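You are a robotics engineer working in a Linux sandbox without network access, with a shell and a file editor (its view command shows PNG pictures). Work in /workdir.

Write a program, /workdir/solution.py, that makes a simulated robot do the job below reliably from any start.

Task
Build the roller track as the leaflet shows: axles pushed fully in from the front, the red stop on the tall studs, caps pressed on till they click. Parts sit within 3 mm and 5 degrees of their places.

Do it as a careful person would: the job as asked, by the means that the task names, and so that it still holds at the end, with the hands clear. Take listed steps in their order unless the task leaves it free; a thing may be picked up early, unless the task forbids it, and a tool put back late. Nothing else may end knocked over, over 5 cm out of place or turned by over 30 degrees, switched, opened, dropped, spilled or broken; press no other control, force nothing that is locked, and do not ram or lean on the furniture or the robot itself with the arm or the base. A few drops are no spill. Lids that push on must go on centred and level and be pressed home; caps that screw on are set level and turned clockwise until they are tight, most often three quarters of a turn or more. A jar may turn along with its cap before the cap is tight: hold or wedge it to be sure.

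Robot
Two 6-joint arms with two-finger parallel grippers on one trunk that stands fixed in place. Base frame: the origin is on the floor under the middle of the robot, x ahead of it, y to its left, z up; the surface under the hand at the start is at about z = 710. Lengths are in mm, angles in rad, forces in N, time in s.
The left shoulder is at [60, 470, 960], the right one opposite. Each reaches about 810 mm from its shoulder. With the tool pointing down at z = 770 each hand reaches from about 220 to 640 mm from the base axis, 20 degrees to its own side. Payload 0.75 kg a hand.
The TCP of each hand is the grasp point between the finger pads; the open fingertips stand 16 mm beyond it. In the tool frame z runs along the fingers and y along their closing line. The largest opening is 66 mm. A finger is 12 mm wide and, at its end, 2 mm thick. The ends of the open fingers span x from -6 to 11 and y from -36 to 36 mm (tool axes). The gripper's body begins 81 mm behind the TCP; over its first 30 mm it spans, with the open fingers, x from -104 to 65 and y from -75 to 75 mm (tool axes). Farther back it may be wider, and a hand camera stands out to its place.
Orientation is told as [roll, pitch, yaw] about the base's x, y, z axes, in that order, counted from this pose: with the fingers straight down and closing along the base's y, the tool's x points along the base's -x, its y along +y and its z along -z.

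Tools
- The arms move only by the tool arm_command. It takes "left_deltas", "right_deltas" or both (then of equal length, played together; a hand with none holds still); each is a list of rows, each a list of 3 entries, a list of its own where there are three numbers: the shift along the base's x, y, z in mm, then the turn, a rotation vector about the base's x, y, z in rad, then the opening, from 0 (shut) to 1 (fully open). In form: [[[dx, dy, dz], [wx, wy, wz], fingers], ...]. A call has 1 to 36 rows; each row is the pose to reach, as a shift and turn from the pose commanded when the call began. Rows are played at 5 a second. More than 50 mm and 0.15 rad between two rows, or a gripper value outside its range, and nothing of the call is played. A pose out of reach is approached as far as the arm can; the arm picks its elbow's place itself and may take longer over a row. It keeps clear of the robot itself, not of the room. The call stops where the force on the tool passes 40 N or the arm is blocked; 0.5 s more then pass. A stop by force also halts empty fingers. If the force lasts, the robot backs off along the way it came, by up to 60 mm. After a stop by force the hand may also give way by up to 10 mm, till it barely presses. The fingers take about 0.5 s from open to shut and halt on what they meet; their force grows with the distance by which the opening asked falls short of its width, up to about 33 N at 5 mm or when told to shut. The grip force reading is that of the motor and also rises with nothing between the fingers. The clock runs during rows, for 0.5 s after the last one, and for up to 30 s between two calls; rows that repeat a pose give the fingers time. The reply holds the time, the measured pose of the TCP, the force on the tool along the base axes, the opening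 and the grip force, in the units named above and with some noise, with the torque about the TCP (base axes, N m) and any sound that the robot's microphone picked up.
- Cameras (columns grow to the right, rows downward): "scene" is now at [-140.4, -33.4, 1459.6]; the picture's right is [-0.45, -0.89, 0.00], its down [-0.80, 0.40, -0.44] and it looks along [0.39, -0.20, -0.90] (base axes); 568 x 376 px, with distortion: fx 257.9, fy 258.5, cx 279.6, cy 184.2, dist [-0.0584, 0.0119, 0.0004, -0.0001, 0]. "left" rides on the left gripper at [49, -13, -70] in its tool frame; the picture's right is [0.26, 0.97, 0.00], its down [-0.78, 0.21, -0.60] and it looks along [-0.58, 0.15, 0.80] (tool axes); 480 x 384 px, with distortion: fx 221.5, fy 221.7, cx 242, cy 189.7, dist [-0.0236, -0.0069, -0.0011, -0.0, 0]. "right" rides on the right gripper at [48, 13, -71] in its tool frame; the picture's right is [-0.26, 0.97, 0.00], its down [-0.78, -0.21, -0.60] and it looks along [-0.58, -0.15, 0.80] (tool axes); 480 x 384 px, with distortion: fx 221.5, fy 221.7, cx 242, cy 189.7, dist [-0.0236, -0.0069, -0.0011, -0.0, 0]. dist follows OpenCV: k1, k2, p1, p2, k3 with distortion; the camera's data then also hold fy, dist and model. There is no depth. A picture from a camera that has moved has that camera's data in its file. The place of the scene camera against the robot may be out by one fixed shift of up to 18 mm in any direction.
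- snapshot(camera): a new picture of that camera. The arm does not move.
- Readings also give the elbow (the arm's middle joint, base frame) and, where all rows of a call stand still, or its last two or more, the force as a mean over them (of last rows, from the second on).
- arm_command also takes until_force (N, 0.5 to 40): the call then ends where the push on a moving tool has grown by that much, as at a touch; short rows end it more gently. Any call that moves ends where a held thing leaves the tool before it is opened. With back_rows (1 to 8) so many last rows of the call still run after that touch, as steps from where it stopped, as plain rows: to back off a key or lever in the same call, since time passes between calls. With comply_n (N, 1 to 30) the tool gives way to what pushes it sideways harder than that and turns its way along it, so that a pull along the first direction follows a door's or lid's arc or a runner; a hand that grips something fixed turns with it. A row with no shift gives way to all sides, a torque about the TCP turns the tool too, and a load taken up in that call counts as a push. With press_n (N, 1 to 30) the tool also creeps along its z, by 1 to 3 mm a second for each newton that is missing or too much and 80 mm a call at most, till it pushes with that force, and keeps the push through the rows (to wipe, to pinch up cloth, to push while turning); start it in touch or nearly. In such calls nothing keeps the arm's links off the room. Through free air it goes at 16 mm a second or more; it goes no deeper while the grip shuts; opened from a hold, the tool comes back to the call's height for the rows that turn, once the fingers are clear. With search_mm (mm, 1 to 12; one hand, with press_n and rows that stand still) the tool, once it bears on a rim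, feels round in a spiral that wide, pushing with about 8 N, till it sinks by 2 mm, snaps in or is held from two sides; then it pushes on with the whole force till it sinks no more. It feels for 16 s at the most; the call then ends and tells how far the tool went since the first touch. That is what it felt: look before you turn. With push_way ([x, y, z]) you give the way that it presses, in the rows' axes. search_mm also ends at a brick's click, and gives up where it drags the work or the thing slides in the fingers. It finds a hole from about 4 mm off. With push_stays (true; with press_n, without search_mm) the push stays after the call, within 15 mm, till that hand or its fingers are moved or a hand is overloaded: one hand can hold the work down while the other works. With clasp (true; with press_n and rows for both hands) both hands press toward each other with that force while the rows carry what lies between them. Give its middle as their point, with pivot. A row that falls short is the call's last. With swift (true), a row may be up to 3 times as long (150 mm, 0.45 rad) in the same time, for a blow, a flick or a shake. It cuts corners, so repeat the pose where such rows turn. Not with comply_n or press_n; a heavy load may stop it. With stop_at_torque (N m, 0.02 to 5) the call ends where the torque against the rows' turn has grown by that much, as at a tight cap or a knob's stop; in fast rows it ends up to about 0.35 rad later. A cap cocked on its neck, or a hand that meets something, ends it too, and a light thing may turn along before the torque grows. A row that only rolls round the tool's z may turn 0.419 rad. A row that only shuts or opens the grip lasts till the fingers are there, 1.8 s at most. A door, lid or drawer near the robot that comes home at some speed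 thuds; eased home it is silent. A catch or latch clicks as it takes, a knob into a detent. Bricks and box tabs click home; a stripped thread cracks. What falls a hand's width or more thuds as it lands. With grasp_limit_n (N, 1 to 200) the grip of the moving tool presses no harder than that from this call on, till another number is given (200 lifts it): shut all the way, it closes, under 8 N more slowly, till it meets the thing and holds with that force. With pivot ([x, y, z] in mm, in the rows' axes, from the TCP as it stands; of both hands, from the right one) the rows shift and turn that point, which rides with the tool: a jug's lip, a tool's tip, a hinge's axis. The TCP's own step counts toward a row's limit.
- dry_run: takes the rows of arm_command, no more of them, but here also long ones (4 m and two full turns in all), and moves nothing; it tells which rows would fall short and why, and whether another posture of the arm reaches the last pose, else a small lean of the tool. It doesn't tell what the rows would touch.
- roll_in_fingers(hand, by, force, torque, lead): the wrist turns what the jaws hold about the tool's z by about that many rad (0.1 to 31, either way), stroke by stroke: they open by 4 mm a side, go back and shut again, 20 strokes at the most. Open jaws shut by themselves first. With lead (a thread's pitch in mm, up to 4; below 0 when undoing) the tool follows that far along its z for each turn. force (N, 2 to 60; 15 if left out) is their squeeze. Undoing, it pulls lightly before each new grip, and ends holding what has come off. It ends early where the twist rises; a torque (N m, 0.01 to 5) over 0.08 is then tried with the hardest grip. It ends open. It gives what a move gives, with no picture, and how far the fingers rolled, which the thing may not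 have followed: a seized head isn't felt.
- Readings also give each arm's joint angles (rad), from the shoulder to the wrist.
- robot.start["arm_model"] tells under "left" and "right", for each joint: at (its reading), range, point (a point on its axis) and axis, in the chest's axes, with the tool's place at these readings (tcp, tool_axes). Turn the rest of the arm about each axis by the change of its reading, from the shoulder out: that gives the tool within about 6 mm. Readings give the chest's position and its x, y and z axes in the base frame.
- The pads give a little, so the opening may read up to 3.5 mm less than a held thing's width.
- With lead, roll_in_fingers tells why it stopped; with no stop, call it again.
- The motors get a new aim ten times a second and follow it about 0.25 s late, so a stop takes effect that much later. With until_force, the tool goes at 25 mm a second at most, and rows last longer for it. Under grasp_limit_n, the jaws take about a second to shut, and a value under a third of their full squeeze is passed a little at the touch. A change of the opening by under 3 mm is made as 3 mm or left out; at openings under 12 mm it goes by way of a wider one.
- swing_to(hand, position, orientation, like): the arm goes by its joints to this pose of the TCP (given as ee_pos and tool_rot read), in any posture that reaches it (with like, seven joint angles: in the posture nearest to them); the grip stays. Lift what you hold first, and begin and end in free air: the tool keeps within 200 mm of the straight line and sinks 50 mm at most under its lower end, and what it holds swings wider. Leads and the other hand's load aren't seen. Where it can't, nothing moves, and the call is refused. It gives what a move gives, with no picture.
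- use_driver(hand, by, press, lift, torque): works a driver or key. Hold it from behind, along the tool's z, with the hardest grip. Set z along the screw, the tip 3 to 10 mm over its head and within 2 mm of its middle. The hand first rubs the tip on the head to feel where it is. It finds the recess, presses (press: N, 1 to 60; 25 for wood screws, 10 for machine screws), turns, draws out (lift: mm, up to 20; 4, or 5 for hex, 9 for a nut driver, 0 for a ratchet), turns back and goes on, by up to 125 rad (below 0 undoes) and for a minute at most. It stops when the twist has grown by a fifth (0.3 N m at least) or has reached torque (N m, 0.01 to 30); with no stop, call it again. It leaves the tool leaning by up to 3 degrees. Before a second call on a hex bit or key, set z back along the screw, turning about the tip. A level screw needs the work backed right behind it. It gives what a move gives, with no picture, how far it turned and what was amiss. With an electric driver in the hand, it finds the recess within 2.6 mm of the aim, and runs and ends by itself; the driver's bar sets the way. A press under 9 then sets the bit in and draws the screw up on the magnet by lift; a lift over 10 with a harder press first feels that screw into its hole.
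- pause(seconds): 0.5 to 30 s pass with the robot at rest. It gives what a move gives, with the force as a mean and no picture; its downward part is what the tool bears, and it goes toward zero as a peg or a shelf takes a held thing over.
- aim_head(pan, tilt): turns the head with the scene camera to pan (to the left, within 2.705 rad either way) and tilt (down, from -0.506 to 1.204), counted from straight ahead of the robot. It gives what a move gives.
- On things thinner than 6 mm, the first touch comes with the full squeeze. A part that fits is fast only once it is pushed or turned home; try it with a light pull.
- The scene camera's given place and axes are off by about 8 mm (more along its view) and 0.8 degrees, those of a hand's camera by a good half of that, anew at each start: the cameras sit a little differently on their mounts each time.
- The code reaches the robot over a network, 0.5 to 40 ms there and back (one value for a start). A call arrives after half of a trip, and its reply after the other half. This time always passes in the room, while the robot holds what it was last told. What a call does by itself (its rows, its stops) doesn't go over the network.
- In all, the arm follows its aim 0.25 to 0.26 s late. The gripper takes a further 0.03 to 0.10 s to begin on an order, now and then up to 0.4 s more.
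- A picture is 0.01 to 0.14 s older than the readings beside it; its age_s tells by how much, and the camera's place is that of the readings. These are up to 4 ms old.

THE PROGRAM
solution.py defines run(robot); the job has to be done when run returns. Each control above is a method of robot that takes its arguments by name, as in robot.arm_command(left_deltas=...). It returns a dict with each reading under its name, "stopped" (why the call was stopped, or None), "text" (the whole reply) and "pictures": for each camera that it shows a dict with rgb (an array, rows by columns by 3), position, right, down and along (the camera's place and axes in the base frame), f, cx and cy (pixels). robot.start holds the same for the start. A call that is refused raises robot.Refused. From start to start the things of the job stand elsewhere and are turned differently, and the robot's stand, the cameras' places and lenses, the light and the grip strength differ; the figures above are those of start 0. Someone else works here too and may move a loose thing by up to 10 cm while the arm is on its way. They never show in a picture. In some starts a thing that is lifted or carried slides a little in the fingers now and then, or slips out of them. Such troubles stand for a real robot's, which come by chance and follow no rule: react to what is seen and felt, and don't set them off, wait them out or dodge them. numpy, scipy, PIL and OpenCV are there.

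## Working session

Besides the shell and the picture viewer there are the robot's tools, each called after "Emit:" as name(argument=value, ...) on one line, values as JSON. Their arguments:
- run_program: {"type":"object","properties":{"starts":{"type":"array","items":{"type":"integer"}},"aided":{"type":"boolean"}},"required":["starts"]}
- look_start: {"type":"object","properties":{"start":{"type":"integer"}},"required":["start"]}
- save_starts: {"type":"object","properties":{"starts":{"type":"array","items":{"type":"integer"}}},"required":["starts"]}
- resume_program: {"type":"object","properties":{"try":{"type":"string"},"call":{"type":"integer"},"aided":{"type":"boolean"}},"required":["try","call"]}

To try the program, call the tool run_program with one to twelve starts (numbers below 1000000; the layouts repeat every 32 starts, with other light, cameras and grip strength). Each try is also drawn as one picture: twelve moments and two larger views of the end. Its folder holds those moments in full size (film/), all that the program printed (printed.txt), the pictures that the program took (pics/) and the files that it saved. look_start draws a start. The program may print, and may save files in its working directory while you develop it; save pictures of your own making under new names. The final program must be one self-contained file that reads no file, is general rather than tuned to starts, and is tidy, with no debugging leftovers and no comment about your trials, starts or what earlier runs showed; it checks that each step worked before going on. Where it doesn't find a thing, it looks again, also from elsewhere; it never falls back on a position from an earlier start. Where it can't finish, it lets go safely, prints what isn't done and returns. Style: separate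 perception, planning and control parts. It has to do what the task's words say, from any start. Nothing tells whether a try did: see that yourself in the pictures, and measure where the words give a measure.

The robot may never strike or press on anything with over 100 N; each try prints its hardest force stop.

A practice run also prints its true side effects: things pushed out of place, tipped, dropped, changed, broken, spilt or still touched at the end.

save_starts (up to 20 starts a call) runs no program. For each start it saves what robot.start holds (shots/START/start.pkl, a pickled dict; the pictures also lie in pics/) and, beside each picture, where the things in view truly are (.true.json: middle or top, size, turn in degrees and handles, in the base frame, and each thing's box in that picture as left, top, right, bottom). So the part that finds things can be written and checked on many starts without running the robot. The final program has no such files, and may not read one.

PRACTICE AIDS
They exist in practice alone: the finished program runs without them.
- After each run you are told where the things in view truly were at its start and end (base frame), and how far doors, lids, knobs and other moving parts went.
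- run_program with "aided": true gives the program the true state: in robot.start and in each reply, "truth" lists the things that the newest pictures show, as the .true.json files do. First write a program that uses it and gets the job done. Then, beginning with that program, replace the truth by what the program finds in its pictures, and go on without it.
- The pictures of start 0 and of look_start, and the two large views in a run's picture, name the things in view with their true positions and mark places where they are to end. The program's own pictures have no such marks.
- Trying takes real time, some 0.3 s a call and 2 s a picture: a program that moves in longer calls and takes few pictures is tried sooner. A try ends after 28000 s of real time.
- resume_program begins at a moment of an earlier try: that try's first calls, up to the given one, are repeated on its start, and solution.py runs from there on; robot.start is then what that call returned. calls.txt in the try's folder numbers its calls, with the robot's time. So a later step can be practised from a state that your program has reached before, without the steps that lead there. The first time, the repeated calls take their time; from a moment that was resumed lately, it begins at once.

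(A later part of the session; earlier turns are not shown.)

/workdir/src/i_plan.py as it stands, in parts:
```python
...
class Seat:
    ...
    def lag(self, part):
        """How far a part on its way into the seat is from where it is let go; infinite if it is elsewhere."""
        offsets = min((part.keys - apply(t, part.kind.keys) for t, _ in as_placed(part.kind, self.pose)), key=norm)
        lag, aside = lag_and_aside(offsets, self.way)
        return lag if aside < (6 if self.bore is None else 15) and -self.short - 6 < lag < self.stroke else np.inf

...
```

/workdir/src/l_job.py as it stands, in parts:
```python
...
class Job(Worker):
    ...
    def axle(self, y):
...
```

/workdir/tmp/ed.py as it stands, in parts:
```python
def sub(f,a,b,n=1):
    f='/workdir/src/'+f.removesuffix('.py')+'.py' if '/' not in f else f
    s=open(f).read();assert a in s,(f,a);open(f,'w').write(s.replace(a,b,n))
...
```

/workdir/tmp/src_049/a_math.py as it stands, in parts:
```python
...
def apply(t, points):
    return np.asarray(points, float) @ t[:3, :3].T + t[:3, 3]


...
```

```bash
cd /workdir && cat src/l_job.py
```

```text
from k_robot import *

ATTEMPTS = 8


class Job(Worker):
    """Builds the track in the leaflet's order."""

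    def __init__(self, robot):
        super().__init__(robot)
        self.clicks_before = {}

    @property
    def clicks(self):
        return sum(arm.clicks for arm in self.arms)

    @property
    def carrier(self):
        return next((arm for arm in self.arms if self.scene.load(arm.hand)), None)

    def misfit(self, part, goal, way):
        offsets = part.keys - apply(goal, part.kind.keys)
        print("keys", offsets.ravel())  # dev
        return lag_and_aside(offsets, way)

    def approach(self, arm, seat):
        """Brings the held part before a seat, under the other hand's eye; gives the pose that it is to end in."""
        part = self.scene.load(arm.hand)
        for count in range(4):
            grip = inv(part.local)
            cost, goal = seat.best(Space(self.scene, arm.hand), part.kind, grip, start=arm.hand.q)
            print("approach", round(cost, 1))  # dev
            if goal is None:
                return None
            before = shifted(goal, -seat.stroke * seat.way)
            if part.kind is AXLE and seat.mouths and count == 0:
                part.firm = False
                self.examine(arm, before)
                continue
            self.make_room(arm, [goal @ grip, before @ grip])
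            self.travel(arm, arm.hand.posture(before @ grip))
            self.watch(arm, goal)
            self.look_at_load(arm, self.scene.hands, (8, 5, 3, 2), 1.5)
            if np.abs(apply(grip @ part.local, part.kind.keys) - part.kind.keys).max() < 5:
                break
        return goal

    def carry(self, arm, target, way, inside):
        """Moves the held part to a pose, in free air or inside a seat, and looks; gives its misfit."""
        part = self.scene.load(arm.hand)
        arm.move(target @ inv(part.local), 8 if inside else 6, not inside)
        self.look_at_load(arm, self.scene.hands)
        return self.misfit(part, target, way)

    def enter(self, arm, seat, goal, mouth, blocks):
        """Lines the held part up with a mouth and feels it in, more widely after each block; tells if it went in."""
        part, way, inside = self.scene.load(arm.hand), seat.way, mouth is not seat.mouths[0]
        if not inside:
            goal = shifted(goal, np.cross(way, self.scene.random.normal(0, 0.4 * min(blocks, 3), 3)))
            if seat.bore is not None:
                goal = shifted(goal, (0, -2.3, 2.3)[blocks % 3] * arm.hand.local[:3, 1])
            for before in (7, 3, 3, 3, 3):
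                lag, aside = self.carry(arm, shifted(goal, -(mouth.before + before) * way), way, False)
                if before < 4 and aside < 1.6 and abs(lag) < 2:
                    break
        else:
            self.advance(arm, seat, goal, mouth.before + 3)
        target = shifted(goal, -(mouth.before - 6.5) * way)
        arm.feel(target @ inv(part.local), way, mouth, 1.7 + 0.5 * min(blocks, 3))
        self.look_at_load(arm, self.scene.hands, sliding=1)
        return self.misfit(part, target, way)[0] < (4.5 if inside else 2.8)

    def advance(self, arm, seat, goal, end):
        """Slides the held part, in growing steps, till so far before the goal or a stall; gives the way left."""
        part, way = self.scene.load(arm.hand), seat.way
        left = self.misfit(part, goal, way)[0] - end
        for step in (8, 16, 40, 40, 40):
            if abs(left) < 2:
                break
            wanted = left - np.clip(left, -step, step)
            left = wanted + self.carry(arm, shifted(goal, -(end + wanted) * way), way, True)[0]
            if abs(left - wanted) > 4.5 or wanted == 0 and step > 8 and left < 3:
                break
        return left

    def thread(self, arm, seat, goal):
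        """Takes the held part through a seat's mouths to the goal; a bore's last one can be left to the fingertips."""
        part, ends = self.scene.load(arm.hand), [mouth.before + 3 for mouth in seat.mouths[1:]] + [0]
        for mouth, end in zip(seat.mouths, ends):
            for blocks in range(4):
                if self.enter(arm, seat, goal, mouth, blocks):
                    if self.advance(arm, seat, goal, end) < (5 if end else seat.glide):
                        break
                print("BLOCKED", part.kind.name, mouth.before, blocks, arm.force)  # dev
                self.scene.jolt(0.5)
                part.firm &= mouth is not seat.mouths[0]
                if blocks and seat.bore is not None and mouth is seat.mouths[-1]:
                    break
            else:
                raise Trouble(f"the {part.kind.name} would not go in")
        if not seat.mouths and self.advance(arm, seat, goal, 0) > seat.glide:
            raise Trouble(f"the {part.kind.name} would not go down")

    def withdraw(self, arm, seat, goal):
        """Takes the held part back out of a seat; if it is stuck there, lets go of it."""
        try:
            self.look_at_load(arm, self.scene.hands, (8, 5, 3, 2), 1.5)
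            stuck = self.advance(arm, seat, goal, seat.stroke) < -16
        except Trouble:
            stuck = seat.lag(self.scene.load(arm.hand)) < seat.stroke - 16 if self.carrier else False
        if stuck:
            self.release(arm, 0, seat.bore)

    def insert(self, arm, seat, goal):
        """Sets the held part into the seat before it, and lets go."""
        try:
            self.thread(arm, seat, goal)
        except Trouble:
            if self.carrier:
                self.withdraw(arm, seat, goal)
            raise
        self.release(arm, max((self.scene.load(arm.hand).world - goal)[2, 3], 0) * -seat.way[2], seat.bore)

    def put_down(self, arm, wanted=None):
        """Sets the held part down: on the wanted spot, else on the handiest one, else where it came from."""
        part, space = self.scene.load(arm.hand), Space(self.scene, arm.hand)
        grip = inv(part.local)
        handiest = sorted(spots(self.scene, part.kind), key=lambda spot: spot.best(space, part.kind, grip)[0])
        for spot in filter(None, [wanted, *handiest, part.origin is not None and Seat(part.origin)]):
            if (goal := self.approach(arm, spot)) is not None:
                self.insert(arm, spot, goal)
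                return
        if self.scene.setbacks > 1:
            self.let_down(arm)
        raise Trouble(f"there is no place to put the {part.kind.name} down")

    def fetch(self, kind, seat):
        """Gets a part into a hand that can take it to the seat."""
        for _ in range(4):
            if not self.scene.loose(kind):
                raise Trouble(f"one {kind.name} can't be found")
            parts = [part for part in self.scene.loose(kind) if part.kind is kind]
            toppled = [part for part in self.scene.loose(kind) if part not in parts]
            if plan := plan_righting(self.scene, toppled, seat, 50 if parts else 200):
                return self.pick(*plan, 25 * Z)
            if parts and (plan := plan_next(self.scene, parts, seat)):
                part, transfer, spot = plan
                lag = seat.lag(part)
                print("fetch", round(transfer.cost, 1), transfer.hand.side, part.world[:3, 3], spot and spot.pose[:3, 3])  # dev
                arm = self.pick(part, transfer, 25 * Z if lag == np.inf else (lag - seat.stroke) * seat.way)
                if spot is None:
                    return arm
                self.put_down(arm, spot)
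            elif plan := plan_shove(self.scene, self.scene.loose(kind)):
                self.shove(*plan)
            else:
                break
        raise Trouble(f"no {kind.name} can be brought to its place")

    def seated(self, kind, seat):
        """The part that sits in this seat, if there is one."""
        for part in self.scene.parts:
            if part.kind is kind and part.parent is None and seat.lag(part) < seat.slack:
                part.built = True
                return part
        return None

    def place(self, kind, seat):
        """Puts a part into a seat, unless one is there; gives that part. After some setbacks it is gripped afresh."""
        if self.carrier and self.scene.setbacks in (3, 6):
            self.put_down(self.carrier)
        if self.carrier is None:
            self.search(kind)
            if plan := plan_levelling(self.scene.loose(kind), seat):
                self.shove(*plan)
            if part := self.seated(kind, seat):
                return part
        arm = self.carrier or self.fetch(kind, seat)
        part = self.scene.load(arm.hand)
        while part.kind.righted and part.kind.proper is kind and (taker := self.hand_over(arm, seat)):
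            arm = taker
        if part.kind is not kind or (goal := self.approach(arm, seat)) is None:
            self.put_down(arm)
            raise Trouble(f"the {kind.name} needs another grip")
        self.insert(arm, seat, goal)
        print("placed", kind.name, "%d/%.2f" % self.scene.fit.support([part]), np.round(self.misfit(part, goal, seat.way), 1))  # dev
        if self.scene.missed(part) or seat.lag(part) > seat.slack:
            self.verify(part)
        if not self.seated(kind, seat):
            raise Trouble(f"the {kind.name} did not stay in its place")
        return part

    def poise(self, push):
        """Sets shut fingertips before the part that they are to push; gives the arm, and the tool's pose at the end."""
        lag, way = push.lag, push.frame[:3, :3] @ push.way
        hand, tool = plan_press(self.scene, push)
        if hand is None:
            raise Trouble(f"no hand can press on the {push.part.kind.name}")
        arm, start = self.arm_of(hand), shifted(tool, -way * (lag + PUSH_PLAY))
        arm.grip(0)
        self.make_room(arm, [tool, start])
        self.travel(arm, hand.posture(start))
        self.scene.look(self.scene.hands, (8, 5, 3, 2))
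        for _ in range(3):
            arm.move(shifted(tool, -way * (lag + 5)), 6)
            self.scene.look(self.scene.hands)
            if norm(np.cross((hand.local - tool)[:3, 3], way)) < 2:
                break
        return arm, tool

    def shove(self, push, goal):
        """Pushes a part about to a pose, and finds it anew."""
        print("shove", push.part.kind.name, push.lag, push.part.world[:3, 3], goal[:3, 3])  # dev
        arm, tool = self.poise(push)
        arm.move(tool, 5, False)
        push.part.local = goal
        arm.move(shifted(arm.hand.local, 15 * Z - 10 * push.frame[:3, :3] @ push.way), 8, False)
        self.back_off(arm)
        self.scene.lose(push.part)
        self.search(push.part.kind.proper)

    def bring_forward(self):
        """Moves the caps that the rails would shut in to the front of the board, as far as that can be done."""
        if self.carrier:
            self.put_down(self.carrier)
        self.search(CAP)
        rails = [(RAIL.solids[0], rail_seat(x).home, 0) for x in (-STUD_X, STUD_X)]
        for cap in self.scene.loose(CAP):
            if not can_be_taken(self.scene, cap, rails) and (plan := plan_rescue(self.scene, [cap])):
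                _, transfer, spot = plan
                print("forward", cap.world[:3, 3], round(transfer.cost, 1), transfer.hand.side, spot.pose[:3, 3])  # dev
                self.put_down(self.pick(cap, transfer, 25 * Z), spot)

    def rail(self, x):
        self.place(RAIL, rail_seat(x))

    def roller(self, y):
        self.place(ROLLER, roller_seat(self.scene, y))

    def push_in(self, part, seat):
        """Pushes an axle home with the fingertips, first feeling for the far rail's hole; gives the way left."""
        arm, tool = self.poise(seat.push(part, np.array([-63.5, 0, -5])))
        feeling = seat.lag(part) > 4
        if feeling:
            arm.feel(shifted(tool, -10 * X), X, Mouth(0, [tool[:3, 3]]), 2)
            print("felt", gap(arm.hand.local, tool)[:3], arm.force)  # dev
        if not feeling or (tool - arm.hand.local)[0, 3] < 16:
            for beyond in (-1, 1.5):
                arm.move(shifted(tool, beyond * X), 4, False)
                print("pushed", gap(arm.hand.local, tool)[:3], arm.force)  # dev
            if (tool - arm.hand.local)[0, 3] > 4:
                arm.bear(tool, X, 15)
        lag = (tool - arm.hand.local)[0, 3]
        arm.move(shifted(arm.hand.local, -15 * X), 8, False)
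        self.back_off(arm)
        return lag

    def axle(self, y):
        seat = axle_seat(self.scene, y)
        part = self.place(AXLE, seat)
        lag = self.push_in(part, seat)
        part.local, part.cov = shifted(seat.home, -max(lag - 3, 0) * X), spread((2, 0.5, 0.5), 0.3)
        self.scene.look(self.scene.hands)
        print("home", "%d/%.2f" % self.scene.fit.support([part]), gap(part.world, seat.home)[:3])  # dev
        if not self.scene.seen(part) or seat.lag(part) + seat.short > 2:
            self.verify(part)
        if not self.seated(AXLE, seat) or seat.lag(part) + seat.short > 2:
            if seat.lag(part) > 3:
                part.built = False
                self.fetch(AXLE, seat)
            raise Trouble("the axle would not go all the way in")

    def stop(self):
        self.place(STOP, stop_seat())

    def cap(self, x, y):
        seat, before = cap_seat(x, y), self.clicks_before.setdefault((x, y), self.clicks)
        part = self.place(CAP, seat)
        if self.clicks == before:
            arm, tool = self.poise(seat.push(part, 8.5 * Z))
            arm.move(shifted(tool, Z), 4, False)
            arm.bear(tool, -Z, 35)
            arm.move(shifted(arm.hand.local, 22 * Z), 8, False)
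            part.local, part.cov = seat.home, spread(1, 1)
        if self.clicks == before:
            self.verify(part)
            raise Trouble("the cap did not click")

    def inspect(self):
        """Looks the track over from the front, and pushes home any axle that stands out."""
        for part in self.scene.built(AXLE):
            part.cov = part.cov + spread((1.5, 0.2, 0.2), 0.1)
        for y in SLOTS[1::3]:
            self.view((-55, y, AXLE_HEIGHT), (170, 210, 260))
        for y in SLOTS:
            seat = axle_seat(self.scene, y)
            print("final", np.round(min(seat.lag(part) for part in self.scene.built(AXLE)) + seat.short, 1))  # dev
            if min(seat.lag(part) for part in self.scene.built(AXLE)) + seat.short > 2:
                self.axle(y)

    def retire(self):
        """Lets go of whatever is held, and takes both arms to their rests."""
        if self.carrier:
            (self.put_down if self.scene.setbacks < 3 else self.let_down)(self.carrier)
        for arm in self.arms:
            self.back_off(arm)
        for arm in self.arms:
            self.travel(arm, self.rest_posture(arm))

    def regroup(self):
        """Gets the empty hands clear after a trouble; after some troubles they start afresh from their rests."""
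        for arm in self.arms:
            for _ in range(2):
                with suppress(Stopped):
                    self.back_off(arm)
                    break
        for arm in self.arms:
            if self.scene.setbacks in (2, 5) and self.scene.load(arm.hand) is None:
                self.try_travel(arm, self.rest_posture(arm))

    def persist(self, step, *arguments):
        """Does a step; after a trouble, takes it up again. Gives the reason if it fails."""
        for self.scene.setbacks in range(ATTEMPTS):
            try:
                if self.scene.setbacks:
                    self.regroup()
                step(*arguments)
                return None
            except (Trouble, self.robot.Refused, np.linalg.LinAlgError) as trouble:
                print("TROUBLE", self.scene.setbacks, trouble)  # dev
                reason = str(trouble)
        return reason

    def stages(self):
        """Each stage as (its name, the kind of part that it adds, its step, the arguments of each of its turns)."""
        return [("finding the parts", None, self.survey, [()]),
                ("bringing the caps within reach", None, self.bring_forward, [()]),
                ("the rails", RAIL, self.rail, [(STUD_X,), (-STUD_X,)]),
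                ("the rollers", ROLLER, self.roller, [(y,) for y in SLOTS]),
                ("the axles", AXLE, self.axle, [(y,) for y in SLOTS]),
                ("the stop", STOP, self.stop, [()]),
                ("the caps", CAP, self.cap, [(x, y) for y in (-STUD_Y, STUD_Y) for x in (STUD_X, -STUD_X)]),
                ("the last check", None, self.inspect, [()])]

    def build(self):
        """Goes through the stages for as long as each part gets to its seat; gives what isn't done."""
        undone, stages = [], self.stages()
        for number, (name, kind, step, turns) in enumerate(stages):
            for count, arguments in enumerate(turns):
                if reason := self.persist(step, *arguments):
                    undone.append(f"{name} ({reason})")
                    if number == 0 or kind and len(self.scene.built(kind)) <= count:
                        return undone + [stage[0] for stage in stages[number + 1:]]
        return undone


def run(robot):
    job = Job(robot)
    undone = job.build()
    if reason := job.persist(job.retire):
        undone.append(f"clearing the hands ({reason})")
    print("Not done: " + "; ".join(undone) if undone else "The roller track is built.")
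```

```bash
cd /workdir && cat src/i_plan.py
```

```text
from h_space import *

# How far the tool leans from a part's upright: in general, and on a cap that has fallen over.
LEANS, FALLEN_LEANS = either_way(15, 25, 35, 45) * DEG, either_way(70, 90, 110, 135)[1:] * DEG
# How much wider than a part the fingers are when they reach for it and when they let go of it.
REACH_PLAY, RELEASE_PLAY = 12, 7
# How far before a part the fingertips stand when they are about to push it.
PUSH_PLAY = 14
# How far back a hand stands before it takes a part from the other one, and after it has given one.
STAND_OFF = 90
# How steeply a camera looks down, in degrees.
FROM_ABOVE, FROM_THE_SIDE, ANY_HEIGHT = (55, 70), (15, 28), (20, 35, 50, 70)


def tool_turn(kind, side, lean):
    """How the tool is turned in a part's frame: closing across it, one way round or the other, and leaning along it."""
    return rot(kind.closing * lean) @ basis(np.cross(side * kind.closing, -Z), side * kind.closing)


def grips(kind, fine=False):
    """The poses, in a part's frame, in which the tool can hold it; the fine choice adds more, and off-centre ones."""
    twists, offsets, leans = (0,), [0 * Z], LEANS
    if fine and kind is CAP:
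        twists, offsets, leans = np.array([0, 7, 14]) * DEG, np.outer((0, 3), Z), np.arange(-50, 51, 5) * DEG
    elif fine and kind.proper is STOP:
        offsets = np.outer((0, 4, 7), Z)
    elif fine and kind is ROLLER:
        offsets = np.outer(either_way(16, 30), X)
    sides, leans = ((1,), np.r_[leans, FALLEN_LEANS]) if kind is CAP else ((1, -1), leans)
    for point, side, lean, twist, offset in product(kind.grips, sides, leans, twists, offsets):
        r = rot(Z * twist) @ tool_turn(kind, side, lean)
        yield pose(point + offset - r @ (FINGER_X, 0, FINGER_END - kind.depth), r)


def spins(kind, t):
    """The poses that are the same as this one but for a turn about a round part's axis."""
    if kind.axis is None:
        return [t]
    if kind is CAP:
        return [t @ pose(r=rot(Z * angle)) for angle in np.arange(0, 360, 20) * DEG]
    level = basis(t[:3, 0], np.cross(Z, t[:3, 0]))
    return [pose(t[:3, 3], level @ rot(X * angle)) for angle in LEANS]


def as_picked(kind, t, fine=False):
    """The poses in which a part lying at t may come to be in the fingers, each with a cost.

    The fingers can tip a bar, and with the fine choice also push it aside as they shut.
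    """
    if kind.axis is not None:
        return [(spun, 0) for spun in spins(kind, t)]
    skews, shifts = ((0, 8, 14, 20), (0, 4)) if fine else ((0, 4, 8, 14), (0,))
    return [(t @ pose(sign * shift * X, rot(sign * skew * DEG * Y)), skew / 2.5 + shift)
            for sign, skew, shift in product((1, -1), skews, shifts) if sign > 0 or skew or shift]


def as_placed(kind, t):
    """The poses that do for a part that is to be at t."""
    return [(spun, 0) for end in kind.ends for spun in spins(kind, t @ end)]


def strain(kind, grip):
    """The cost of holding a bar off its middle."""
    return (apply(grip, (FINGER_X, 0, 8))[1] * (kind.solids[0].high - kind.solids[0].low).prod() / 2e6) ** 2


def sweep(q, other):
    """The cost of swinging a held part far round between two postures."""
    return 0 if other is None else 1.5 * (np.maximum(np.abs(q - other) - 1.3, 0) ** 2).sum()


def cheapest(space, options, grip, skin, shifts, bound=np.inf, other=None):
    """Of the (pose, cost) options for a part, the best for the arm at all the shifts; gives (cost, pose).

    The part is carried from there to the other posture, or back, if one is given.
    """
    ranked, best = [], (bound, None)
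    for t, cost in (option for option in options if (option[0] @ grip)[2, 2] < -0.4):
        postures = list(takewhile(lambda q: q is not None, (space.posture(shifted(t @ grip, s)) for s in shifts)))
        if len(postures) == len(shifts):
            cost += space.whim() + max(map(space.effort, postures)) + sweep(postures[0], other)
            ranked.append((cost, t, postures))
    for cost, t, postures in sorted(ranked, key=lambda entry: entry[0]):
        if cost >= best[0]:
            break
        clearance = min(space.clearance(q, skin, 4) for q in postures)
        cost += (4 - clearance) ** 2 / 2 + 25 * max(1 - clearance, 0)
        if clearance > -2 and cost < best[0]:
            best = (cost, t)
    return best


# A narrow opening that a part meets so far before its seat, at these points, while it is held at the pivots.
Mouth = namedtuple("Mouth", "before points pivots", defaults=[[]])
# Shut fingertips push a part by so much, till they are at a point of a frame; they go down or along the frame's x.
Push = namedtuple("Push", "part lag frame point way")


class Seat:
    """Where a part belongs, the mouths that it passes, in their order, and the way that it comes.

    It is let go so far short of its home, and counts as set once it is within the slack of that.
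    Where it binds in the hand within the glide of that, it is left to slide down by itself.
    """

    def __init__(self, home, mouths=(), way=-Z, short=0, slack=3):
        self.home, self.mouths, self.way, self.short, self.slack = home, mouths, way, short, slack
        self.bore = home if way is X else None
        self.pose = shifted(home, -short * way)
        self.stroke = (mouths[0].before if mouths else 5) + 14
        self.glide = max(9, mouths[-1].before - 20) if mouths else 6

    def best(self, space, kind, grip, bound=np.inf, start=None):
        return cheapest(space, as_placed(kind, self.pose), grip, hand_skin(kind.width + RELEASE_PLAY),
                        [0 * self.way, -self.stroke * self.way], bound, start)

    def lag(self, part):
        """How far a part on its way into the seat is from where it is let go; infinite if it is elsewhere."""
        offsets = min((part.keys - apply(t, part.kind.keys) for t, _ in as_placed(part.kind, self.pose)), key=norm)
        lag, aside = lag_and_aside(offsets, self.way)
        return lag if aside < (6 if self.bore is None else 15) and -self.short - 6 < lag < self.stroke else np.inf

    def push(self, part, point):
        """The push on a point of a part that takes it all the way home."""
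        return Push(part, max(self.lag(part) + self.short, 0), self.home, point, self.way)


def lag_and_aside(offsets, way):
    """How far the offsets go against the way, and how far across it, at the most."""
    return (offsets @ -way).max(), np.linalg.norm(np.cross(offsets, way), axis=1).max()


def rail_seat(x):
    tall, short = (x, -STUD_Y, 80), (x, STUD_Y, 60)
    return Seat(pose((x, 0, 33)), [Mouth(74.2, [tall, short]), Mouth(52.2, [short], [tall])])


def roller_seat(scene, y):
    x = np.mean([rail.world[0, 3] for rail in scene.built(RAIL)])
    return Seat(pose((x, y, 40.7)), [Mouth(28.3, [(-40, y, RAIL_TOP), (40, y, RAIL_TOP)])])


def axle_seat(scene, y):
    front = min(scene.built(RAIL), key=lambda rail: rail.world[0, 3]).world[:3, 3]
    near, far = (-STUD_X, y, AXLE_HEIGHT), (41, y, AXLE_HEIGHT)
    return Seat(pose((front[0] - 7 + 51.4, y + front[1], AXLE_HEIGHT)),
                [Mouth(104, [near]), Mouth(89, [near]), Mouth(8, [far], [near])], X, 11, 25)


def stop_seat():
    studs = [(x, -STUD_Y, 80) for x in (-STUD_X, STUD_X)]
    return Seat(pose((0, -STUD_Y, 65), rot(Z * np.pi / 2)), [Mouth(32.2, studs)])


def cap_seat(x, y):
    home = pose((x, y, (STOP_TOP if y < 0 else RAIL_TOP) + 8.5))
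    return Seat(home, [Mouth(6.2, [home[:3, 3]])], short=4)


def spots(scene, kind):
    """The places where a part can be put down for a while."""
    if kind is ROLLER:
        seats = [Seat(t) for t in RUNNERS] + [roller_seat(scene, y) for y in SLOTS[3:]]
        return [seat for seat in seats if scene.vacant(kind, [seat.pose])]
    if kind.proper is RAIL:
        poses = level_poses(list(product((-112, -160), (0, -45, 45), (0,))), [0])
    else:
        yaws = {STOP: (0, np.pi / 2), AXLE: (0, np.pi / 2, -np.pi / 2)}.get(kind.proper, (0,))
        places = [(-135, y, 0) for y in (0, 60, -60, 120, -120)]
        poses = level_poses(places + ([(100, -120, 0), (100, -175, 0)] if kind is CAP else []), yaws)
    return [Seat(t) for t in scene.vacant(kind, poses @ kind.rest)]


def stopovers(scene, part):
    """The spots for a part; a cap that has fallen over can also be laid on its side there, to be taken another way."""
    if part.kind is not CAP or part.world[2, 2] > 0.7:
        return spots(scene, part.kind)
    poses = level_poses([(-135, y, CAP.width / 2) for y in (60, -60)], np.arange(0, 360, 45) * DEG)
    return spots(scene, CAP) + [Seat(t) for t in scene.vacant(CAP, poses @ QUARTER_ROLL)]


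Transfer = namedtuple("Transfer", "cost hand picked grip")


def plan_pick(space, kind, lying, grip, bound, end=None, fine=False):
    """The cost of taking a part that lies at a pose with this grip, and the part's pose as it is taken."""
    closing = np.vstack([hand_skin(kind.width + REACH_PLAY), hand_skin(kind.width)])
    options = [(t, cost + strain(kind, grip)) for t, cost in as_picked(kind, lying, fine)]
    options = [option for option in options if option[1] < bound]
    return cheapest(space, options, grip, closing, [0 * Z, 25 * Z], bound, end)


def reach_opening(space, tool, width):
    """The widest opening with which the fingers can come up to a part of this width that they are to take at a pose."""
    for opening in (WIDEST, (WIDEST + width + REACH_PLAY) / 2):
        skin = np.vstack([fingers_skin(opening) - back * Z for back in (28, 42, 55)])
        if space.obstacles.clearance(apply(tool, skin), 4) >= 4:
            return opening
    return width + REACH_PLAY


def plan_transfer(scene, part, lying, seat, bound):
    """The best hand and grip to take a part that lies at a pose to a seat; with no hand if there is none."""
    best = Transfer(bound, None, None, None)
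    for hand in scene.hands[::-1]:
        space = Space(scene, hand, (), [part])
        for grip in grips(part.kind):
            cost, placed = seat.best(space, part.kind, grip, best.cost)
            if placed is not None:
                more, picked = plan_pick(space, part.kind, lying, grip, best.cost - cost, hand.posture(placed @ grip))
                if picked is not None:
                    best = Transfer(cost + more, hand, picked, grip)
    return best


def plan_fetch(scene, parts, seat):
    """The best way to bring one of the parts toward a seat: (part, transfer, the spot where it stops over or None)."""
    best, bound = None, 45
    for part in parts:
        if (direct := plan_transfer(scene, part, part.world, seat, bound)).hand:
            best, bound = (part, direct, None), direct.cost
    for spot in stopovers(scene, parts[0]) if bound > 16 else ():
        if norm((spot.pose - seat.pose)[:3, 3]) > 20:
            second = plan_transfer(scene, parts[0], spot.pose, seat, bound - 3)
            for part in parts if second.hand else ():
                if (first := plan_transfer(scene, part, part.world, spot, bound - 2 - second.cost)).hand:
                    best, bound = (part, first, spot), first.cost + second.cost + 1
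    return best


def best_picks(scene, parts, margin):
    """Each (part, space, transfer) that takes one of the parts, by any grip, within a margin of the best one."""
    picks, bound = [], 130
    for part, hand in product(parts, scene.hands):
        space = Space(scene, hand, (), [part])
        for grip in grips(part.kind, True):
            cost, picked = plan_pick(space, part.kind, part.world, grip, bound, fine=True)
            if picked is not None:
                picks.append((part, space, Transfer(cost, hand, picked, grip)))
                bound = min(bound, cost + margin)
    return sorted(picks, key=lambda pick: pick[2].cost)


def plan_rescue(scene, parts):
    """As plan_fetch, for parts that are hard to get at: by whatever grip takes one best, to any handy spot."""
    for part, space, transfer in best_picks(scene, parts, 15):
        start = transfer.hand.posture(transfer.picked @ transfer.grip)
        costs = [(spot.best(space, part.kind, transfer.grip, 45, start)[0], spot) for spot in stopovers(scene, part)]
        cost, spot = min(costs, key=lambda entry: entry[0], default=(45, None))
        if cost < 45:
            return part, transfer, spot
    return None


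def plan_next(scene, parts, seat):
    """As plan_fetch. A part in the seat's way comes first, and then a stray, which may be in another seat's way."""
    nearest = min(parts, key=lambda part: (seat.lag(part), norm((part.world - seat.pose)[:3, 3])))
    in_the_way = seat.lag(nearest) < np.inf or norm((nearest.world - seat.pose)[:3, 3]) < 45
    strays = [part for part in parts if part.stray]
    for choice in [[nearest]] if in_the_way else [strays, parts] if 0 < len(strays) < len(parts) else [parts]:
        if plan := plan_fetch(scene, choice, seat) or plan_rescue(scene, choice):
            return plan
    return None


# A bar is held out at the air pose, and taken with a grip in the frame that the turn gives it.
HandOver = namedtuple("HandOver", "cost air turn grip")


def takings(scene, part, hand, seat):
    """The grips in which a hand may take over a toppled bar, with the cost of going on to the seat or to a spot."""
    kind, space, options = part.kind.righted, Space(scene, hand, (), [part]), []
    goals = [(seat, 0)] + [(spot, 12) for spot in spots(scene, kind)[:3]]
    for grip in grips(kind):
        cost = 0 if kind.righted else min(goal.best(space, kind, grip, 45)[0] + extra for goal, extra in goals)
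        if cost < 45:
            options += [HandOver(cost + strain(kind, grip), None, end @ QUARTER_ROLL, grip) for end in part.kind.ends]
    return sorted(options, key=lambda option: option.cost)


def meetings(stand, left, right):
    """Poses before the robot for a bar that both tools hold, at these poses in its frame, each from its own side."""
    turn = basis(Y, -Z) @ basis(right[:3, 2] - left[:3, 2], right[:3, 2] + left[:3, 2]).T
    return [stand @ pose((x, 0, z), rot(Z * yaw * DEG) @ rot(-Y * pitch * DEG) @ turn)
            for x, z, pitch, yaw in product((370, 440), (900, 950), (0, 25, 50), (0, 25, -25))]


def plan_hand_over(scene, part, giver, grip, options, bound=90):
    """The best of the options for the other hand to take a toppled bar out of this grip; None if none will do."""
    kind, taker, best = part.kind, scene.partner(giver), None
    fingers = [(solid, grip @ pose(side * (kind.width + RELEASE_PLAY) / 2 * Y), 0)
               for side in (-1, 1) for solid in finger_solids(side)]
    holding = Obstacles(fingers + [(solid, grip, 10) for solid in giver.solids])
    skins = np.vstack([hand_skin(kind.width), apply(inv(grip), kind.skin)]), hand_skin(WIDEST)
    reaching = np.vstack([hand_skin(kind.righted.width + REACH_PLAY), hand_skin(WIDEST) - 28 * Z])
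    spaces, tried = [Space(scene, hand, (), [part]) for hand in (giver, taker)], 0
    for option in takewhile(lambda option: option.cost < bound and tried < 6, options):
        tool = option.turn @ option.grip
        if (room := holding.clearance(apply(tool, reaching), 10)) < 5:
            continue
        tried += 1
        for air in meetings(giver.stand, *((grip, tool) if giver.side == "left" else (tool, grip))):
            uses = [(space, space.posture(air @ t @ pose(-back * Z)), skin)
                    for space, t, skin in zip(spaces, (grip, tool), skins) for back in (0, STAND_OFF)]
            if all(q is not None for _, q, _ in uses):
                cost = option.cost + (10 - room) + sum(space.effort(q) for space, q, _ in uses) / 4 + scene.whim()
                if cost < bound and all(space.clearance(q, skin, 25) >= 25 for space, q, skin in uses):
                    best, bound = option._replace(cost=cost, air=air), cost
    return best


def plan_righting(scene, parts, seat, bound=200):
    """The best way to pick up one of these toppled bars for a hand-over, as (part, transfer); None if there is none."""
    best, options = None, {}
    for part, _, transfer in best_picks(scene, parts, 20)[:40]:
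        if transfer.cost + 5 < bound:
            if (key := (part, transfer.hand)) not in options:
                options[key] = takings(scene, part, scene.partner(transfer.hand), seat)
            if plan := plan_hand_over(scene, part, transfer.hand, transfer.grip, options[key], bound - transfer.cost):
                best, bound = (part, transfer), transfer.cost + plan.cost
    return best


def is_handy(spaces, kind, lying, fine=False):
    """Whether a hand could well take a part that lies at a pose."""
    return any(plan_pick(space, kind, lying, grip, 24, fine=fine)[1] is not None
               for space, grip in product(spaces, grips(kind, fine)))


def can_be_taken(scene, part, entries):
    """Whether a hand could well take a part once the other loose ones are gone and these things are in the way."""
    loose = [other for other in scene.parts if not other.built]
    return is_handy([Space(scene, hand, entries, loose) for hand in scene.hands], part.kind, part.world)


def plan_press(scene, push):
    """The best hand for a push, and its pose at the end. It leans as it would for a cap, or for an axle."""
    like, best = CAP if push.way[2] else AXLE, (np.inf, None, None)
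    shifts = np.linspace(0, -(push.lag + PUSH_PLAY) * push.frame[:3, :3] @ push.way, 3 + int(push.lag) // 40)
    for hand, side, lean in product(scene.hands, (1, -1), LEANS):
        r = tool_turn(like, side, lean)
        if r[:, 2] @ push.way > 0.25:
            corner = (FINGER_X + np.clip(25 * r[:, 0] @ push.way, -4.9, 4.9), 0, FINGER_END)
            grip, space = pose(push.point - r @ corner, r), Space(scene, hand, (), [push.part])
            cost, t = cheapest(space, as_picked(like, push.frame), grip, hand_skin(0), shifts, best[0])
            if t is not None:
                best = (cost, hand, t @ grip)
    return best[1:]


def plan_shove(scene, parts):
    """The shortest push that takes one of these parts to where it is handy, and its pose there; None if none does."""
    for lag, part, turn in product((30, 60, 120), parts, np.arange(4) * np.pi / 2):
        level = X if part.kind is CAP else min(part.world[:3, :2].T, key=lambda axis: abs(axis[2]))
        r = rot(Z * (turn + np.arctan2(level[1], level[0])))
        way, middle, skin = r[:, 0], part.world[:3, 3], apply(part.world, part.kind.skin)
        point = middle + way * (lag + ((skin - middle) @ way).min()) - max(middle[2] - skin[:, 2].min() - 15, 0) * Z
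        push, goal = Push(part, lag, pose(point, r), 0 * X, X), shifted(part.world, lag * way)
        spaces = [Space(scene, hand, (), [part]) for hand in scene.hands]
        swept = np.vstack([skin + 4 * Z + distance * way for distance in range(10, lag + 1, 10)])
        if BOARD.clearance(goal[None, :3, 3] * (1, 1, 0))[0] < 15 and spaces[0].obstacles.clearance(swept, 0) > -2:
            if plan_press(scene, push)[0] and is_handy(spaces, part.kind, goal, True):
                return push, goal
    return None


def plan_levelling(parts, seat):
    """The push that levels a bar that hangs aslant on a seat's studs, and its pose then; None if none hangs there."""
    for part in parts:
        if part.kind.twin and norm((part.world - seat.home)[:2, 3]) < 12 and abs(part.world[2, 1]) > 1.5 * DEG:
            low, high = sorted(part.keys, key=lambda key: key[2])
            height, point = 2 * part.kind.rest[2, 3], 0.85 * high + 0.15 * low
            push = Push(part, point[2] - low[2], pose(np.r_[point[:2], low[2] + height]), 0 * X, -Z)
            return push, shifted(seat.home, (low[2] + height / 2 - seat.home[2, 3]) * Z)
    return None


def views(space, target, distances, elevations, across=0 * X):
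    """Each (cost, posture) in which the hand's camera has the target just clear of its fingertips, the best first.

    It is to look across the given direction rather than along it.
    """
    hand, found = space.hand, []
    sight = hand.camera.local[:3, :3] @ unit((0, -0.2, 1))
    for azimuth, elevation, roll in product(np.arange(0, 360, 22.5) * DEG, np.array(elevations) * DEG, (0, -0.7, 0.7)):
        way = rot(Z * azimuth) @ rot(Y * elevation) @ X
        r = rot(way * roll) @ basis(way, np.cross(Z, way)) @ basis(sight, Y).T
        for distance in distances:
            q = space.posture(pose(target - distance * way - r @ hand.camera.local[:3, 3], r))
            if q is not None:
                found.append((distance / 25 + space.effort(q) / 4 + 20 * (way @ across) ** 2, q))
    return sorted(found, key=lambda entry: entry[0])


def plan_showing(space, other, part, t):
    """The posture that holds a part at a pose, but shifted along y till the other hand's camera can come close."""
    shoulder, skin = apply(other.stand, other.chain.shoulder), hand_skin(part.kind.width)
    skin, tool, best = np.vstack([skin, apply(part.local, part.kind.skin)]), t @ inv(part.local), None
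    for shift in np.outer(np.arange(0, 240, 20), Y * np.sign(shoulder[1])):
        tip, q = apply(t, part.kind.keys[0]) + shift, space.posture(shifted(tool, shift))
        if q is not None and abs(tip[1]) < 130 and sweep(q, best) < 1 and space.clearance(q, skin, 4) > 1:
            best = q
            if norm((tip - shoulder)[:2]) < 660:
                break
    return best


def plan_view(scene, space, part, others, elevations, count=14):
    """The postures from which a free hand's camera, with those of the others, tells most of a part's keys."""
    hand, keys, skin = space.hand, part.keys, hand_skin(WIDEST)
    now, opening, chosen = hand.q, hand.opening, []
    stay = [(0, now)] if elevations is ANY_HEIGHT else []
    for _, q in stay + views(space, keys[0], (150, 190, 240, 300, 380, 480), elevations):
        eye, needed = apply(hand.place(q), hand.camera.local[:3, 3]), 18 if chosen else 12
        if all(norm(eye - other) > 70 for other, _ in chosen) and space.clearance(q, skin, 18) >= needed:
            chosen.append((eye, q))
            if len(chosen) == count:
                break
    doubts = []
    for _, q in chosen:
        hand.set(q, WIDEST)
        doubts.append(scene.doubt(part, [hand, *others]) * (0.8 if q is now else 1) * (1 + scene.whim() / 10))
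    hand.set(now, opening)
    return [chosen[k][1] for k in np.argsort(doubts)]
```

```bash
cd /workdir && cat src/h_space.py src/c_model.py; cat tmp/d5.py
```

```text
from g_scene import *

BODY_SKIN = np.vstack([solid.shell(4, 14) for solid in hand_solids() + [camera_solid()]])
FINGER_SKIN = np.vstack([solid.skin(spacing) for solid, spacing in zip(finger_solids(1), (4, 10))])
# The robot's own platform, in the base frame, with the distance that the arms keep from it.
PLATFORM = box((-300, 183), (-700, 700), (600, 848), "other")
ARM_MARGIN = 35
FULL_STRETCH = 603


def fingers_skin(opening):
    finger = FINGER_SKIN + opening / 2 * Y
    return np.vstack([finger, finger * (1, -1, 1)])


def hand_skin(opening):
    return np.vstack([BODY_SKIN, fingers_skin(opening)])


def forearm_skin(hand, q):
    elbow, wrist = apply(hand.stand, hand.chain.links(hand.true_angles(q))[0][1:3])
    rings = np.multiply.outer([60] + [38] * 9, np.vstack([np.eye(3), -np.eye(3)]))
    return (np.linspace(elbow, wrist, 10)[:, None] + rings).reshape(-1, 3)


class Obstacles:
    """Solids to be kept clear of, each given with its pose and a margin."""

    def __init__(self, entries):
        self.entries = [(solid, inv(t), margin) for solid, t, margin in entries]
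        self.low = np.array([apply(t, solid.corners).min(0) - margin for solid, t, margin in entries])
        self.high = np.array([apply(t, solid.corners).max(0) + margin for solid, t, margin in entries])

    def clearance(self, points, enough):
        """The least distance of the points beyond the margins, if that is less than enough."""
        near = (self.low < points.max(0) + enough) & (self.high > points.min(0) - enough)
        for k in np.flatnonzero(near.all(1)):
            close = points[((points > self.low[k] - enough) & (points < self.high[k] + enough)).all(1)]
            if len(close):
                solid, to_solid, margin = self.entries[k]
                enough = min(enough, solid.clearance(apply(to_solid, close)).min() - margin)
                if enough < -2:
                    break
        return enough


# The tips of the kit's teeth and studs, which are thin enough to pass between the points of a skin.
SPIKES = np.array([np.r_[solid.centre[:2], solid.high[2]] for solid in kit_solids() if solid.high[2] > 40])
BODY = Obstacles([(solid, np.eye(4), 3) for solid in hand_solids() + [camera_solid()]])


def arm_entries(hand):
    entries = [(solid, body.world, ARM_MARGIN) for body in hand.bodies for solid in body.solids]
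    return entries + [(Solid(forearm_skin(hand, hand.q), "other", False), np.eye(4), ARM_MARGIN)]


class Space:
    """Where one hand can go among the things of the scene, but for those ignored, and the given entries."""

    def __init__(self, scene, hand, entries=(), ignored=()):
        bodies = [scene.kit, scene.room] + [p for p in scene.parts if p not in ignored and p.parent is not hand]
        tottery = [part for part in scene.loose(RAIL) if part.kind is not FLAT_RAIL]
        things = [(solid, body.world, 4 * (body in tottery)) for body in bodies for solid in body.solids
                  if solid.colour != "hole"]
        self.hand, self.whim = hand, scene.whim
        self.obstacles = Obstacles(things + [(PLATFORM, hand.stand, -12), *entries])

    def leeway(self, q):
        """How far the joints are from their limits, at the least."""
        return ((q[:, None] - self.hand.chain.limits) * (1, -1)).min()

    def posture(self, tool):
        """The posture for this pose, if it is clear of the joints' limits and of a straight elbow or wrist."""
        q = self.hand.posture(tool)
        if q is None or self.leeway(q) < 0 or self.stretch(q) > FULL_STRETCH or abs(q[3]) > 1.9 or abs(q[4]) < 0.15:
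            return None
        return q

    def stretch(self, q):
        corners = self.hand.chain.links(q)[0]
        return norm(corners[2] - corners[0])

    def effort(self, q):
        """How awkward a posture is: stretched, leaning, twisted, near a limit, or with a nearly straight wrist."""
        tilt, stretch = np.arccos(np.clip(-self.hand.chain.links(q)[2][2, 2], -1, 1)), self.stretch(q)
        terms = [(stretch - 480) / 40, (stretch - 585) / 3, tilt / (25 * DEG), abs(q[5]) / 2.5, (abs(q[5]) - 2.8) * 20,
                 (0.1 - self.leeway(q)) * 40, (0.4 - abs(q[4])) * 12]
        return (np.maximum(terms, 0) ** 2).sum()

    def berth(self, q, skin, enough):
        """How far the arm is from all obstacles in this posture, with skin as the points that go with the tool."""
        tool = self.hand.place(q)
        points = np.vstack([apply(tool, skin), forearm_skin(self.hand, q)])
        return self.obstacles.clearance(points, BODY.clearance(apply(inv(tool), SPIKES), enough))

    def clearance(self, q, skin, enough=20):
        """The same for a posture to work in, which should also leave some room to the platform."""
        platform = PLATFORM.clearance(apply(self.hand.chain.pose(q), skin)).min()
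        return self.berth(q, skin, enough if platform > 12 else min(enough, 1 + platform / 4))

    def withdrawn(self, q, up, back):
        """The posture with the tool higher, and nearer to the shoulder."""
        tool = self.hand.place(q)
        way = unit((apply(self.hand.stand, self.hand.chain.shoulder) - tool[:3, 3]) * (1, 1, 0))
        return self.posture(shifted(tool, up * Z + back * way))

    def between(self, a, b, mm, rad):
        """Postures on the line from a to b, so close that the tool moves about so far from one to the next."""
        poses = [self.hand.chain.pose(q) for q in np.linspace(a, b, 5)]
        steps = [gap(t, before) for before, t in zip(poses, poses[1:])]
        count = 4 * max(max(norm(step[:3]) / mm, norm(step[3:]) / rad) for step in steps)
        return list(np.linspace(a, b, int(count) + 2)[1:])

    def route(self, goal, skin, margin):
        """The corners of a clear way to the goal posture; None if there is none."""
        start = self.hand.q
        ends = [(q, self.hand.place(q)[:3, 3], self.berth(q, skin, margin) - 1.5) for q in (start, goal)]

        def clear(a, b):
            for q in self.between(a, b, 16, 0.1):
                at = self.hand.place(q)[:3, 3]
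                needed = min([margin] + [least + 0.15 * norm(at - end) for _, end, least in ends])
                if self.berth(q, skin, margin) < needed:
                    return False
            return True

        lifts = [(0, 0), (30, 0), (60, 15), (100, 40), (60, 100), (150, 100), (60, -50), (220, 160)]
        firsts, lasts = ([self.withdrawn(q, *lift) if any(lift) else q for lift in lifts] for q in (start, goal))
        firsts = [(k, q) for k, q in enumerate(firsts) if q is not None and (not k or clear(start, q))]
        lasts = [(k, q) for k, q in enumerate(lasts) if q is not None and (not k or clear(q, goal))]
        pairs = [(a, b) for (_, a), (_, b) in sorted(product(firsts, lasts), key=lambda p: p[0][0] ** 2 + p[1][0] ** 2)]
        for first, last in pairs:
            if clear(first, last):
                return [first, last, goal]
        for (first, last), lift in product(pairs[:9:2], ((70, 0), (50, -80), (140, 60))):
            middle = self.withdrawn((first + last) / 2, *lift)
            if middle is not None and clear(first, middle) and clear(middle, last):
                return [first, middle, last, goal]
        return None
from b_solids import *

# The kit's frame has its origin on the board under the middle of the base plate; x to the back, y to the left.
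TABLE_TOP, PLATE_TOP, RAIL_TOP, STOP_TOP = -12, 12, 54, 76
STUD_X, STUD_Y, STUD_OVERHANG = 48, 143.1, 10.2
SLOTS = (np.arange(6) - 2.5) * 42
AXLE_HEIGHT, SHAFT_RADIUS = 42.2, 3.4
BOARD = box((-204.6, 119.2), (-350, 350), (TABLE_TOP, 0), "board", True)
PLATE = box((-62, 62), (-159.5, 159.5), (0, PLATE_TOP), "plate", True)
RUNNERS = [pose((x, y, 15)) for x in (-129.5, -17.5) for y in (200, 258, 316)]
SADDLES = [pose((x, y, 12.3)) for x in (-114, 38) for y in (-215, -265, -315)]
# The fingers in the tool's frame: the x of their middle, the z of their ends, and their widest opening.
FINGER_X, FINGER_END, WIDEST = 3.5, 16, 66


def kit_solids():
    solids = [BOARD, PLATE]
    for x in (-STUD_X, STUD_X):
        for y, top in ((STUD_Y, RAIL_TOP), (-STUD_Y, STOP_TOP)):
            solids.append(turned(Z, [(PLATE_TOP, 3), (top + STUD_OVERHANG, 3)], (x, y, 0), "steel", False))
    for x in (-24, 24):
        solids.append(box((x - 2.85, x + 2.85), (-131, 131), (PLATE_TOP, 25.8), "black", True))
        for y in np.arange(-3, 4) * 42:
            solids.append(Solid([(x + a * 2.85, y + b * half, z) for a in (-1, 1) for b in (-1, 1)
                                 for half, z in ((5.05, 25.8), (5.05, 42.5), (1, 47.1))], "black"))
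    for x, y, _ in (runner[:3, 3] for runner in RUNNERS):
        solids.append(box((x - 32, x + 32), (y - 13, y + 13), (0, 3.5), "wood"))
    for x, y, _ in (saddle[:3, 3] for saddle in SADDLES):
        solids += [box((x + at - 4, x + at + 4), (y - 9.5, y + 9.5), (0, 11), "wood") for at in (-35, 42)]
    return solids


def room_solids():
    """The table, the leaflet on its stand, and the back of the table, which the hands keep out of."""
    leaflet = [(x, y, z) for y in (-212, 212) for x, z in ((126, TABLE_TOP), (280, 256), (325, TABLE_TOP))]
    return [box((-400, 600), (-600, 900), (-60, TABLE_TOP), "other"), Solid(leaflet, "other", False),
            box((150, 600), (370, 900), (TABLE_TOP, 300), "other")]


def finger_solids(side):
    """One finger, with its pad at y = 0."""
    tip = [(x, y, FINGER_END) for x in (-4.9, 4.9) for y in (0, 1.8)]
    wedge = tip + [(19.5, 5, -33.6), (15.4, 24.5, -36), (-23.3, 5, -36), (-23.3, 20, -36)]
    knuckle = [(x, y, z) for y in (7, 23.5)
               for x, z in ((17, -34), (27, -45), (28, -55), (22, -66), (16, -85), (-20, -85), (-24, -36))]
    return [Solid(np.multiply(corners, (1, side, 1)) + FINGER_X * X, "finger", corners is wedge)
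            for corners in (wedge, knuckle)]


def hand_solids():
    """The slide that carries the fingers, the motor behind it, and the bracket."""
    return [box((-30, 32), (-75, 75), (-111, -81), "other"), box((-32, 32), (-32, 32), (-200, -111), "other"),
            box((-104, -32), (-34, 34), (-155, -96), "other")]


def camera_solid():
    return box((32, 66), (-24, 24), (-98, -66), "other")


QUARTER_ROLL, HALF_TURN = pose(r=rot(Y * np.pi / 2)), pose(r=rot(Z * np.pi))


class Kind:
    """A kind of part: its shape, how it rests, how it is gripped, and the points that have to line up with its seat.

    A bar that has toppled over counts as another kind. Its twin is the kind whose outline can't be told from its own.
    """

    def __init__(self, name, count, solids, rest, width, closing, grips, depth, keys, axis=None, reversible=True):
        self.name, self.count, self.solids, self.axis = name, count, solids, axis
        self.rest, self.width, self.length = rest, width, max((s.high - s.low).max() for s in solids)
        self.closing, self.grips, self.depth = closing, np.array(grips, float), depth
        self.keys, self.ends = np.array(keys, float), [np.eye(4), HALF_TURN][:1 + reversible]
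        self.filled = [solid for solid in solids if solid.colour != "hole"]
        self.skin = np.vstack([solid.skin(8) for solid in self.filled])
        self.proper, self.outlines, self.righted, self.twin = self, [self], None, None

    def toppled(self, offsets, height, depth, reversible=True):
        """The kind that this bar becomes as it rolls over by a quarter turn; it is gripped so far along and up it."""
        solids = [Solid(apply(QUARTER_ROLL, solid.corners), solid.colour) for solid in self.solids]
        half, grips = solids[0].high, [(0, y, height) for y in either_way(*offsets)]
        kind = Kind(self.name, self.count, solids, pose(half * Z), 2 * half[0], X, grips, depth, self.keys, None,
                    reversible)
        kind.proper, kind.righted = self.proper, self
        return kind


RAIL = Kind("rail", 2, [box((-7, 7), (-155, 155), (-21, 21), "blue", True)]
            + [hole(Z, 3.5, (0, y, z)) for y in (-STUD_Y, STUD_Y) for z in (-21, 21)]
            + [hole(X, 4, (x, y, AXLE_HEIGHT - PLATE_TOP - 21)) for x in (-7, 7) for y in SLOTS],
            rest=pose(21 * Z), width=14, closing=X, grips=[(0, y, 10) for y in either_way(15, 30)], depth=12,
            keys=[(0, -STUD_Y, -21), (0, STUD_Y, -21)])
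STOP = Kind("stop", 1, [box((-10, 10), (-59, 59), (-11, 11), "red", True)]
            + [hole(Z, 3.5, (0, y, z)) for y in (-STUD_X, STUD_X) for z in (-11, 11)],
            rest=pose(11 * Z), width=20, closing=X, grips=[(0, y, 3) for y in either_way(20, 35, 48)], depth=8,
            keys=[(0, -STUD_X, -11), (0, STUD_X, -11)])
ROLLER = Kind("roller", 6, [turned(X, [(-40, 15), (40, 15)], (0, 0, 0), "orange")]
              + [hole(X, 4.2, (x, 0, 0)) for x in (-40, 40)],
              rest=pose(15 * Z), width=30, closing=Y, grips=[(0, 0, 0)], depth=5.5,
              keys=[(-40, 0, 0), (40, 0, 0)], axis=X)
AXLE = Kind("axle", 6, [turned(X, [(-63.5, 8), (-51.4, 8)], (0, 0, 0), "black"),
                        turned(X, [(-51.4, SHAFT_RADIUS), (60.5, SHAFT_RADIUS), (63.5, 1.5)], (0, 0, 0), "steel")],
            rest=pose(5.8 * Z, rot(2.45 * DEG * Y)), width=16, closing=Y, grips=[(-59, 0, 0)], depth=6,
            keys=[(63.5, 0, 0), (0, 0, 0)], axis=X, reversible=False)
CAP = Kind("cap", 4, [turned(Z, [(-8.5, 9), (6, 9), (8.5, 6.5)], (0, 0, 0), "yellow"), hole(Z, 3, -8.5 * Z)],
           rest=pose(8.5 * Z), width=18, closing=Y, grips=[(0, 0, 1)], depth=5,
           keys=[(0, 0, -8.5)], axis=Z, reversible=False)
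KINDS = (ROLLER, RAIL, STOP, CAP, AXLE)
FLAT_RAIL, TIPPED_STOP = RAIL.toppled((15, 30, 50), 0, 4.5, False), STOP.toppled((20, 35, 48), 3, 8)
UPTURNED_RAIL = FLAT_RAIL.toppled((15, 30), 10, 12)
RAIL.twin, UPTURNED_RAIL.twin, FLAT_RAIL.twin = UPTURNED_RAIL, RAIL, FLAT_RAIL
STOP.twin, TIPPED_STOP.twin = TIPPED_STOP, STOP
RAIL.outlines, STOP.outlines = [RAIL, FLAT_RAIL], [STOP, TIPPED_STOP]
from bench import *
def why(scene,part,lags=(30,60,120)):
    for lag,turn in product(lags,np.arange(4)*np.pi/2):
        level = X if part.kind is CAP else min(part.world[:3, :2].T, key=lambda axis: abs(axis[2]))
        r = rot(Z * (turn + np.arctan2(level[1], level[0])))
        way, middle, skin = r[:, 0], part.world[:3, 3], apply(part.world, part.kind.skin)
        point = middle + way * (lag + ((skin - middle) @ way).min()) - max(middle[2] - skin[:, 2].min() - 15, 0) * Z
        push, goal = Push(part, lag, pose(point, r), 0 * X, X), shifted(part.world, lag * way)
        spaces = [Space(scene, hand, (), [part]) for hand in scene.hands]
        swept = np.vstack([skin + 4 * Z + distance * way for distance in range(10, lag + 1, 10)])
        a,b=BOARD.clearance(goal[None, :3, 3] * (1, 1, 0))[0],spaces[0].obstacles.clearance(swept, 0)
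        if a<15 and b>-6:
            h,_=plan_press(scene,push)
            c=min(plan_pick(sp,part.kind,goal,g,60,fine=True)[0] for sp,g in product(spaces,grips(part.kind,True)))
            print('  ',lag,way.round(),round(a),round(b,1),h and h.side,round(c),flush=True)
if __name__=='__main__':
    s,_=state('051_start386',looks('051_start386')[-1]);s.parts.append(Part(FLAT_RAIL,pose((-166.1,5.1,6.7)),spread(1,1)));print(386);why(s,s.parts[-1])
    s,_=state('051_start394',looks('051_start394')[-1]);s.parts.append(Part(STOP,pose((126,-76.6,8.2),rot(Y*30*DEG)),spread(1,1)));print(394);why(s,s.parts[-1])
    for xy in ((122,205),(105,180)):
        job,c=layout(3,1);s=job.scene;build(job,15);s.parts=[p for p in s.parts if p.kind is not CAP]+[Part(CAP,pose(xy+(8.5,)),spread(1,1))]
        print(xy);why(s,s.parts[-1])
```

```bash
cd /workdir && cat > tmp/e3.py <<'EOF'
from ed import *
f='src/i_plan.py'
sub(f,'''# Shut fingertips push a part by so much, till they are at a point of a frame; they go down or along the frame's x.
Push = namedtuple("Push", "part lag frame point way")''','''# Shut fingertips push a part by so much along a way, till they are at a point; they lean as on a cap or on an axle.
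Push = namedtuple("Push", "part lag way point like", defaults=[CAP])''')
sub(f,'''        return Push(part, max(self.lag(part) + self.short, 0), self.home, point, self.way)''','''        return Push(part, max(self.lag(part) + self.short, 0), self.way, apply(self.home, point), part.kind)''')
EOF
cat tmp/ed.py; sed -n 1,84p src/a_math.py | grep -n "def " 
```

```text
def sub(f,a,b,n=1):
    f='/workdir/src/'+f.removesuffix('.py')+'.py' if '/' not in f else f
    s=open(f).read();assert a in s,(f,a);open(f,'w').write(s.replace(a,b,n))
def between(f,a,b,new):
    f='/workdir/src/'+f.removesuffix('.py')+'.py' if '/' not in f else f
    s=open(f).read();i=s.index(a);j=s.index(b,i) if b else len(s);open(f,'w').write(s[:i]+new+s[j:])
18:def norm(v):
22:def unit(v):
26:def rot(w):
31:def rotvec(r):
35:def basis(first, second):
41:def pose(p=(0, 0, 0), r=None):
49:def inv(t):
53:def apply(t, points):
57:def nudged(t, step):
62:def shifted(t, shift):
66:def gap(goal, t):
71:def spread(mm, deg):
76:def in_axes(t, cov):
82:def either_way(*values):
```

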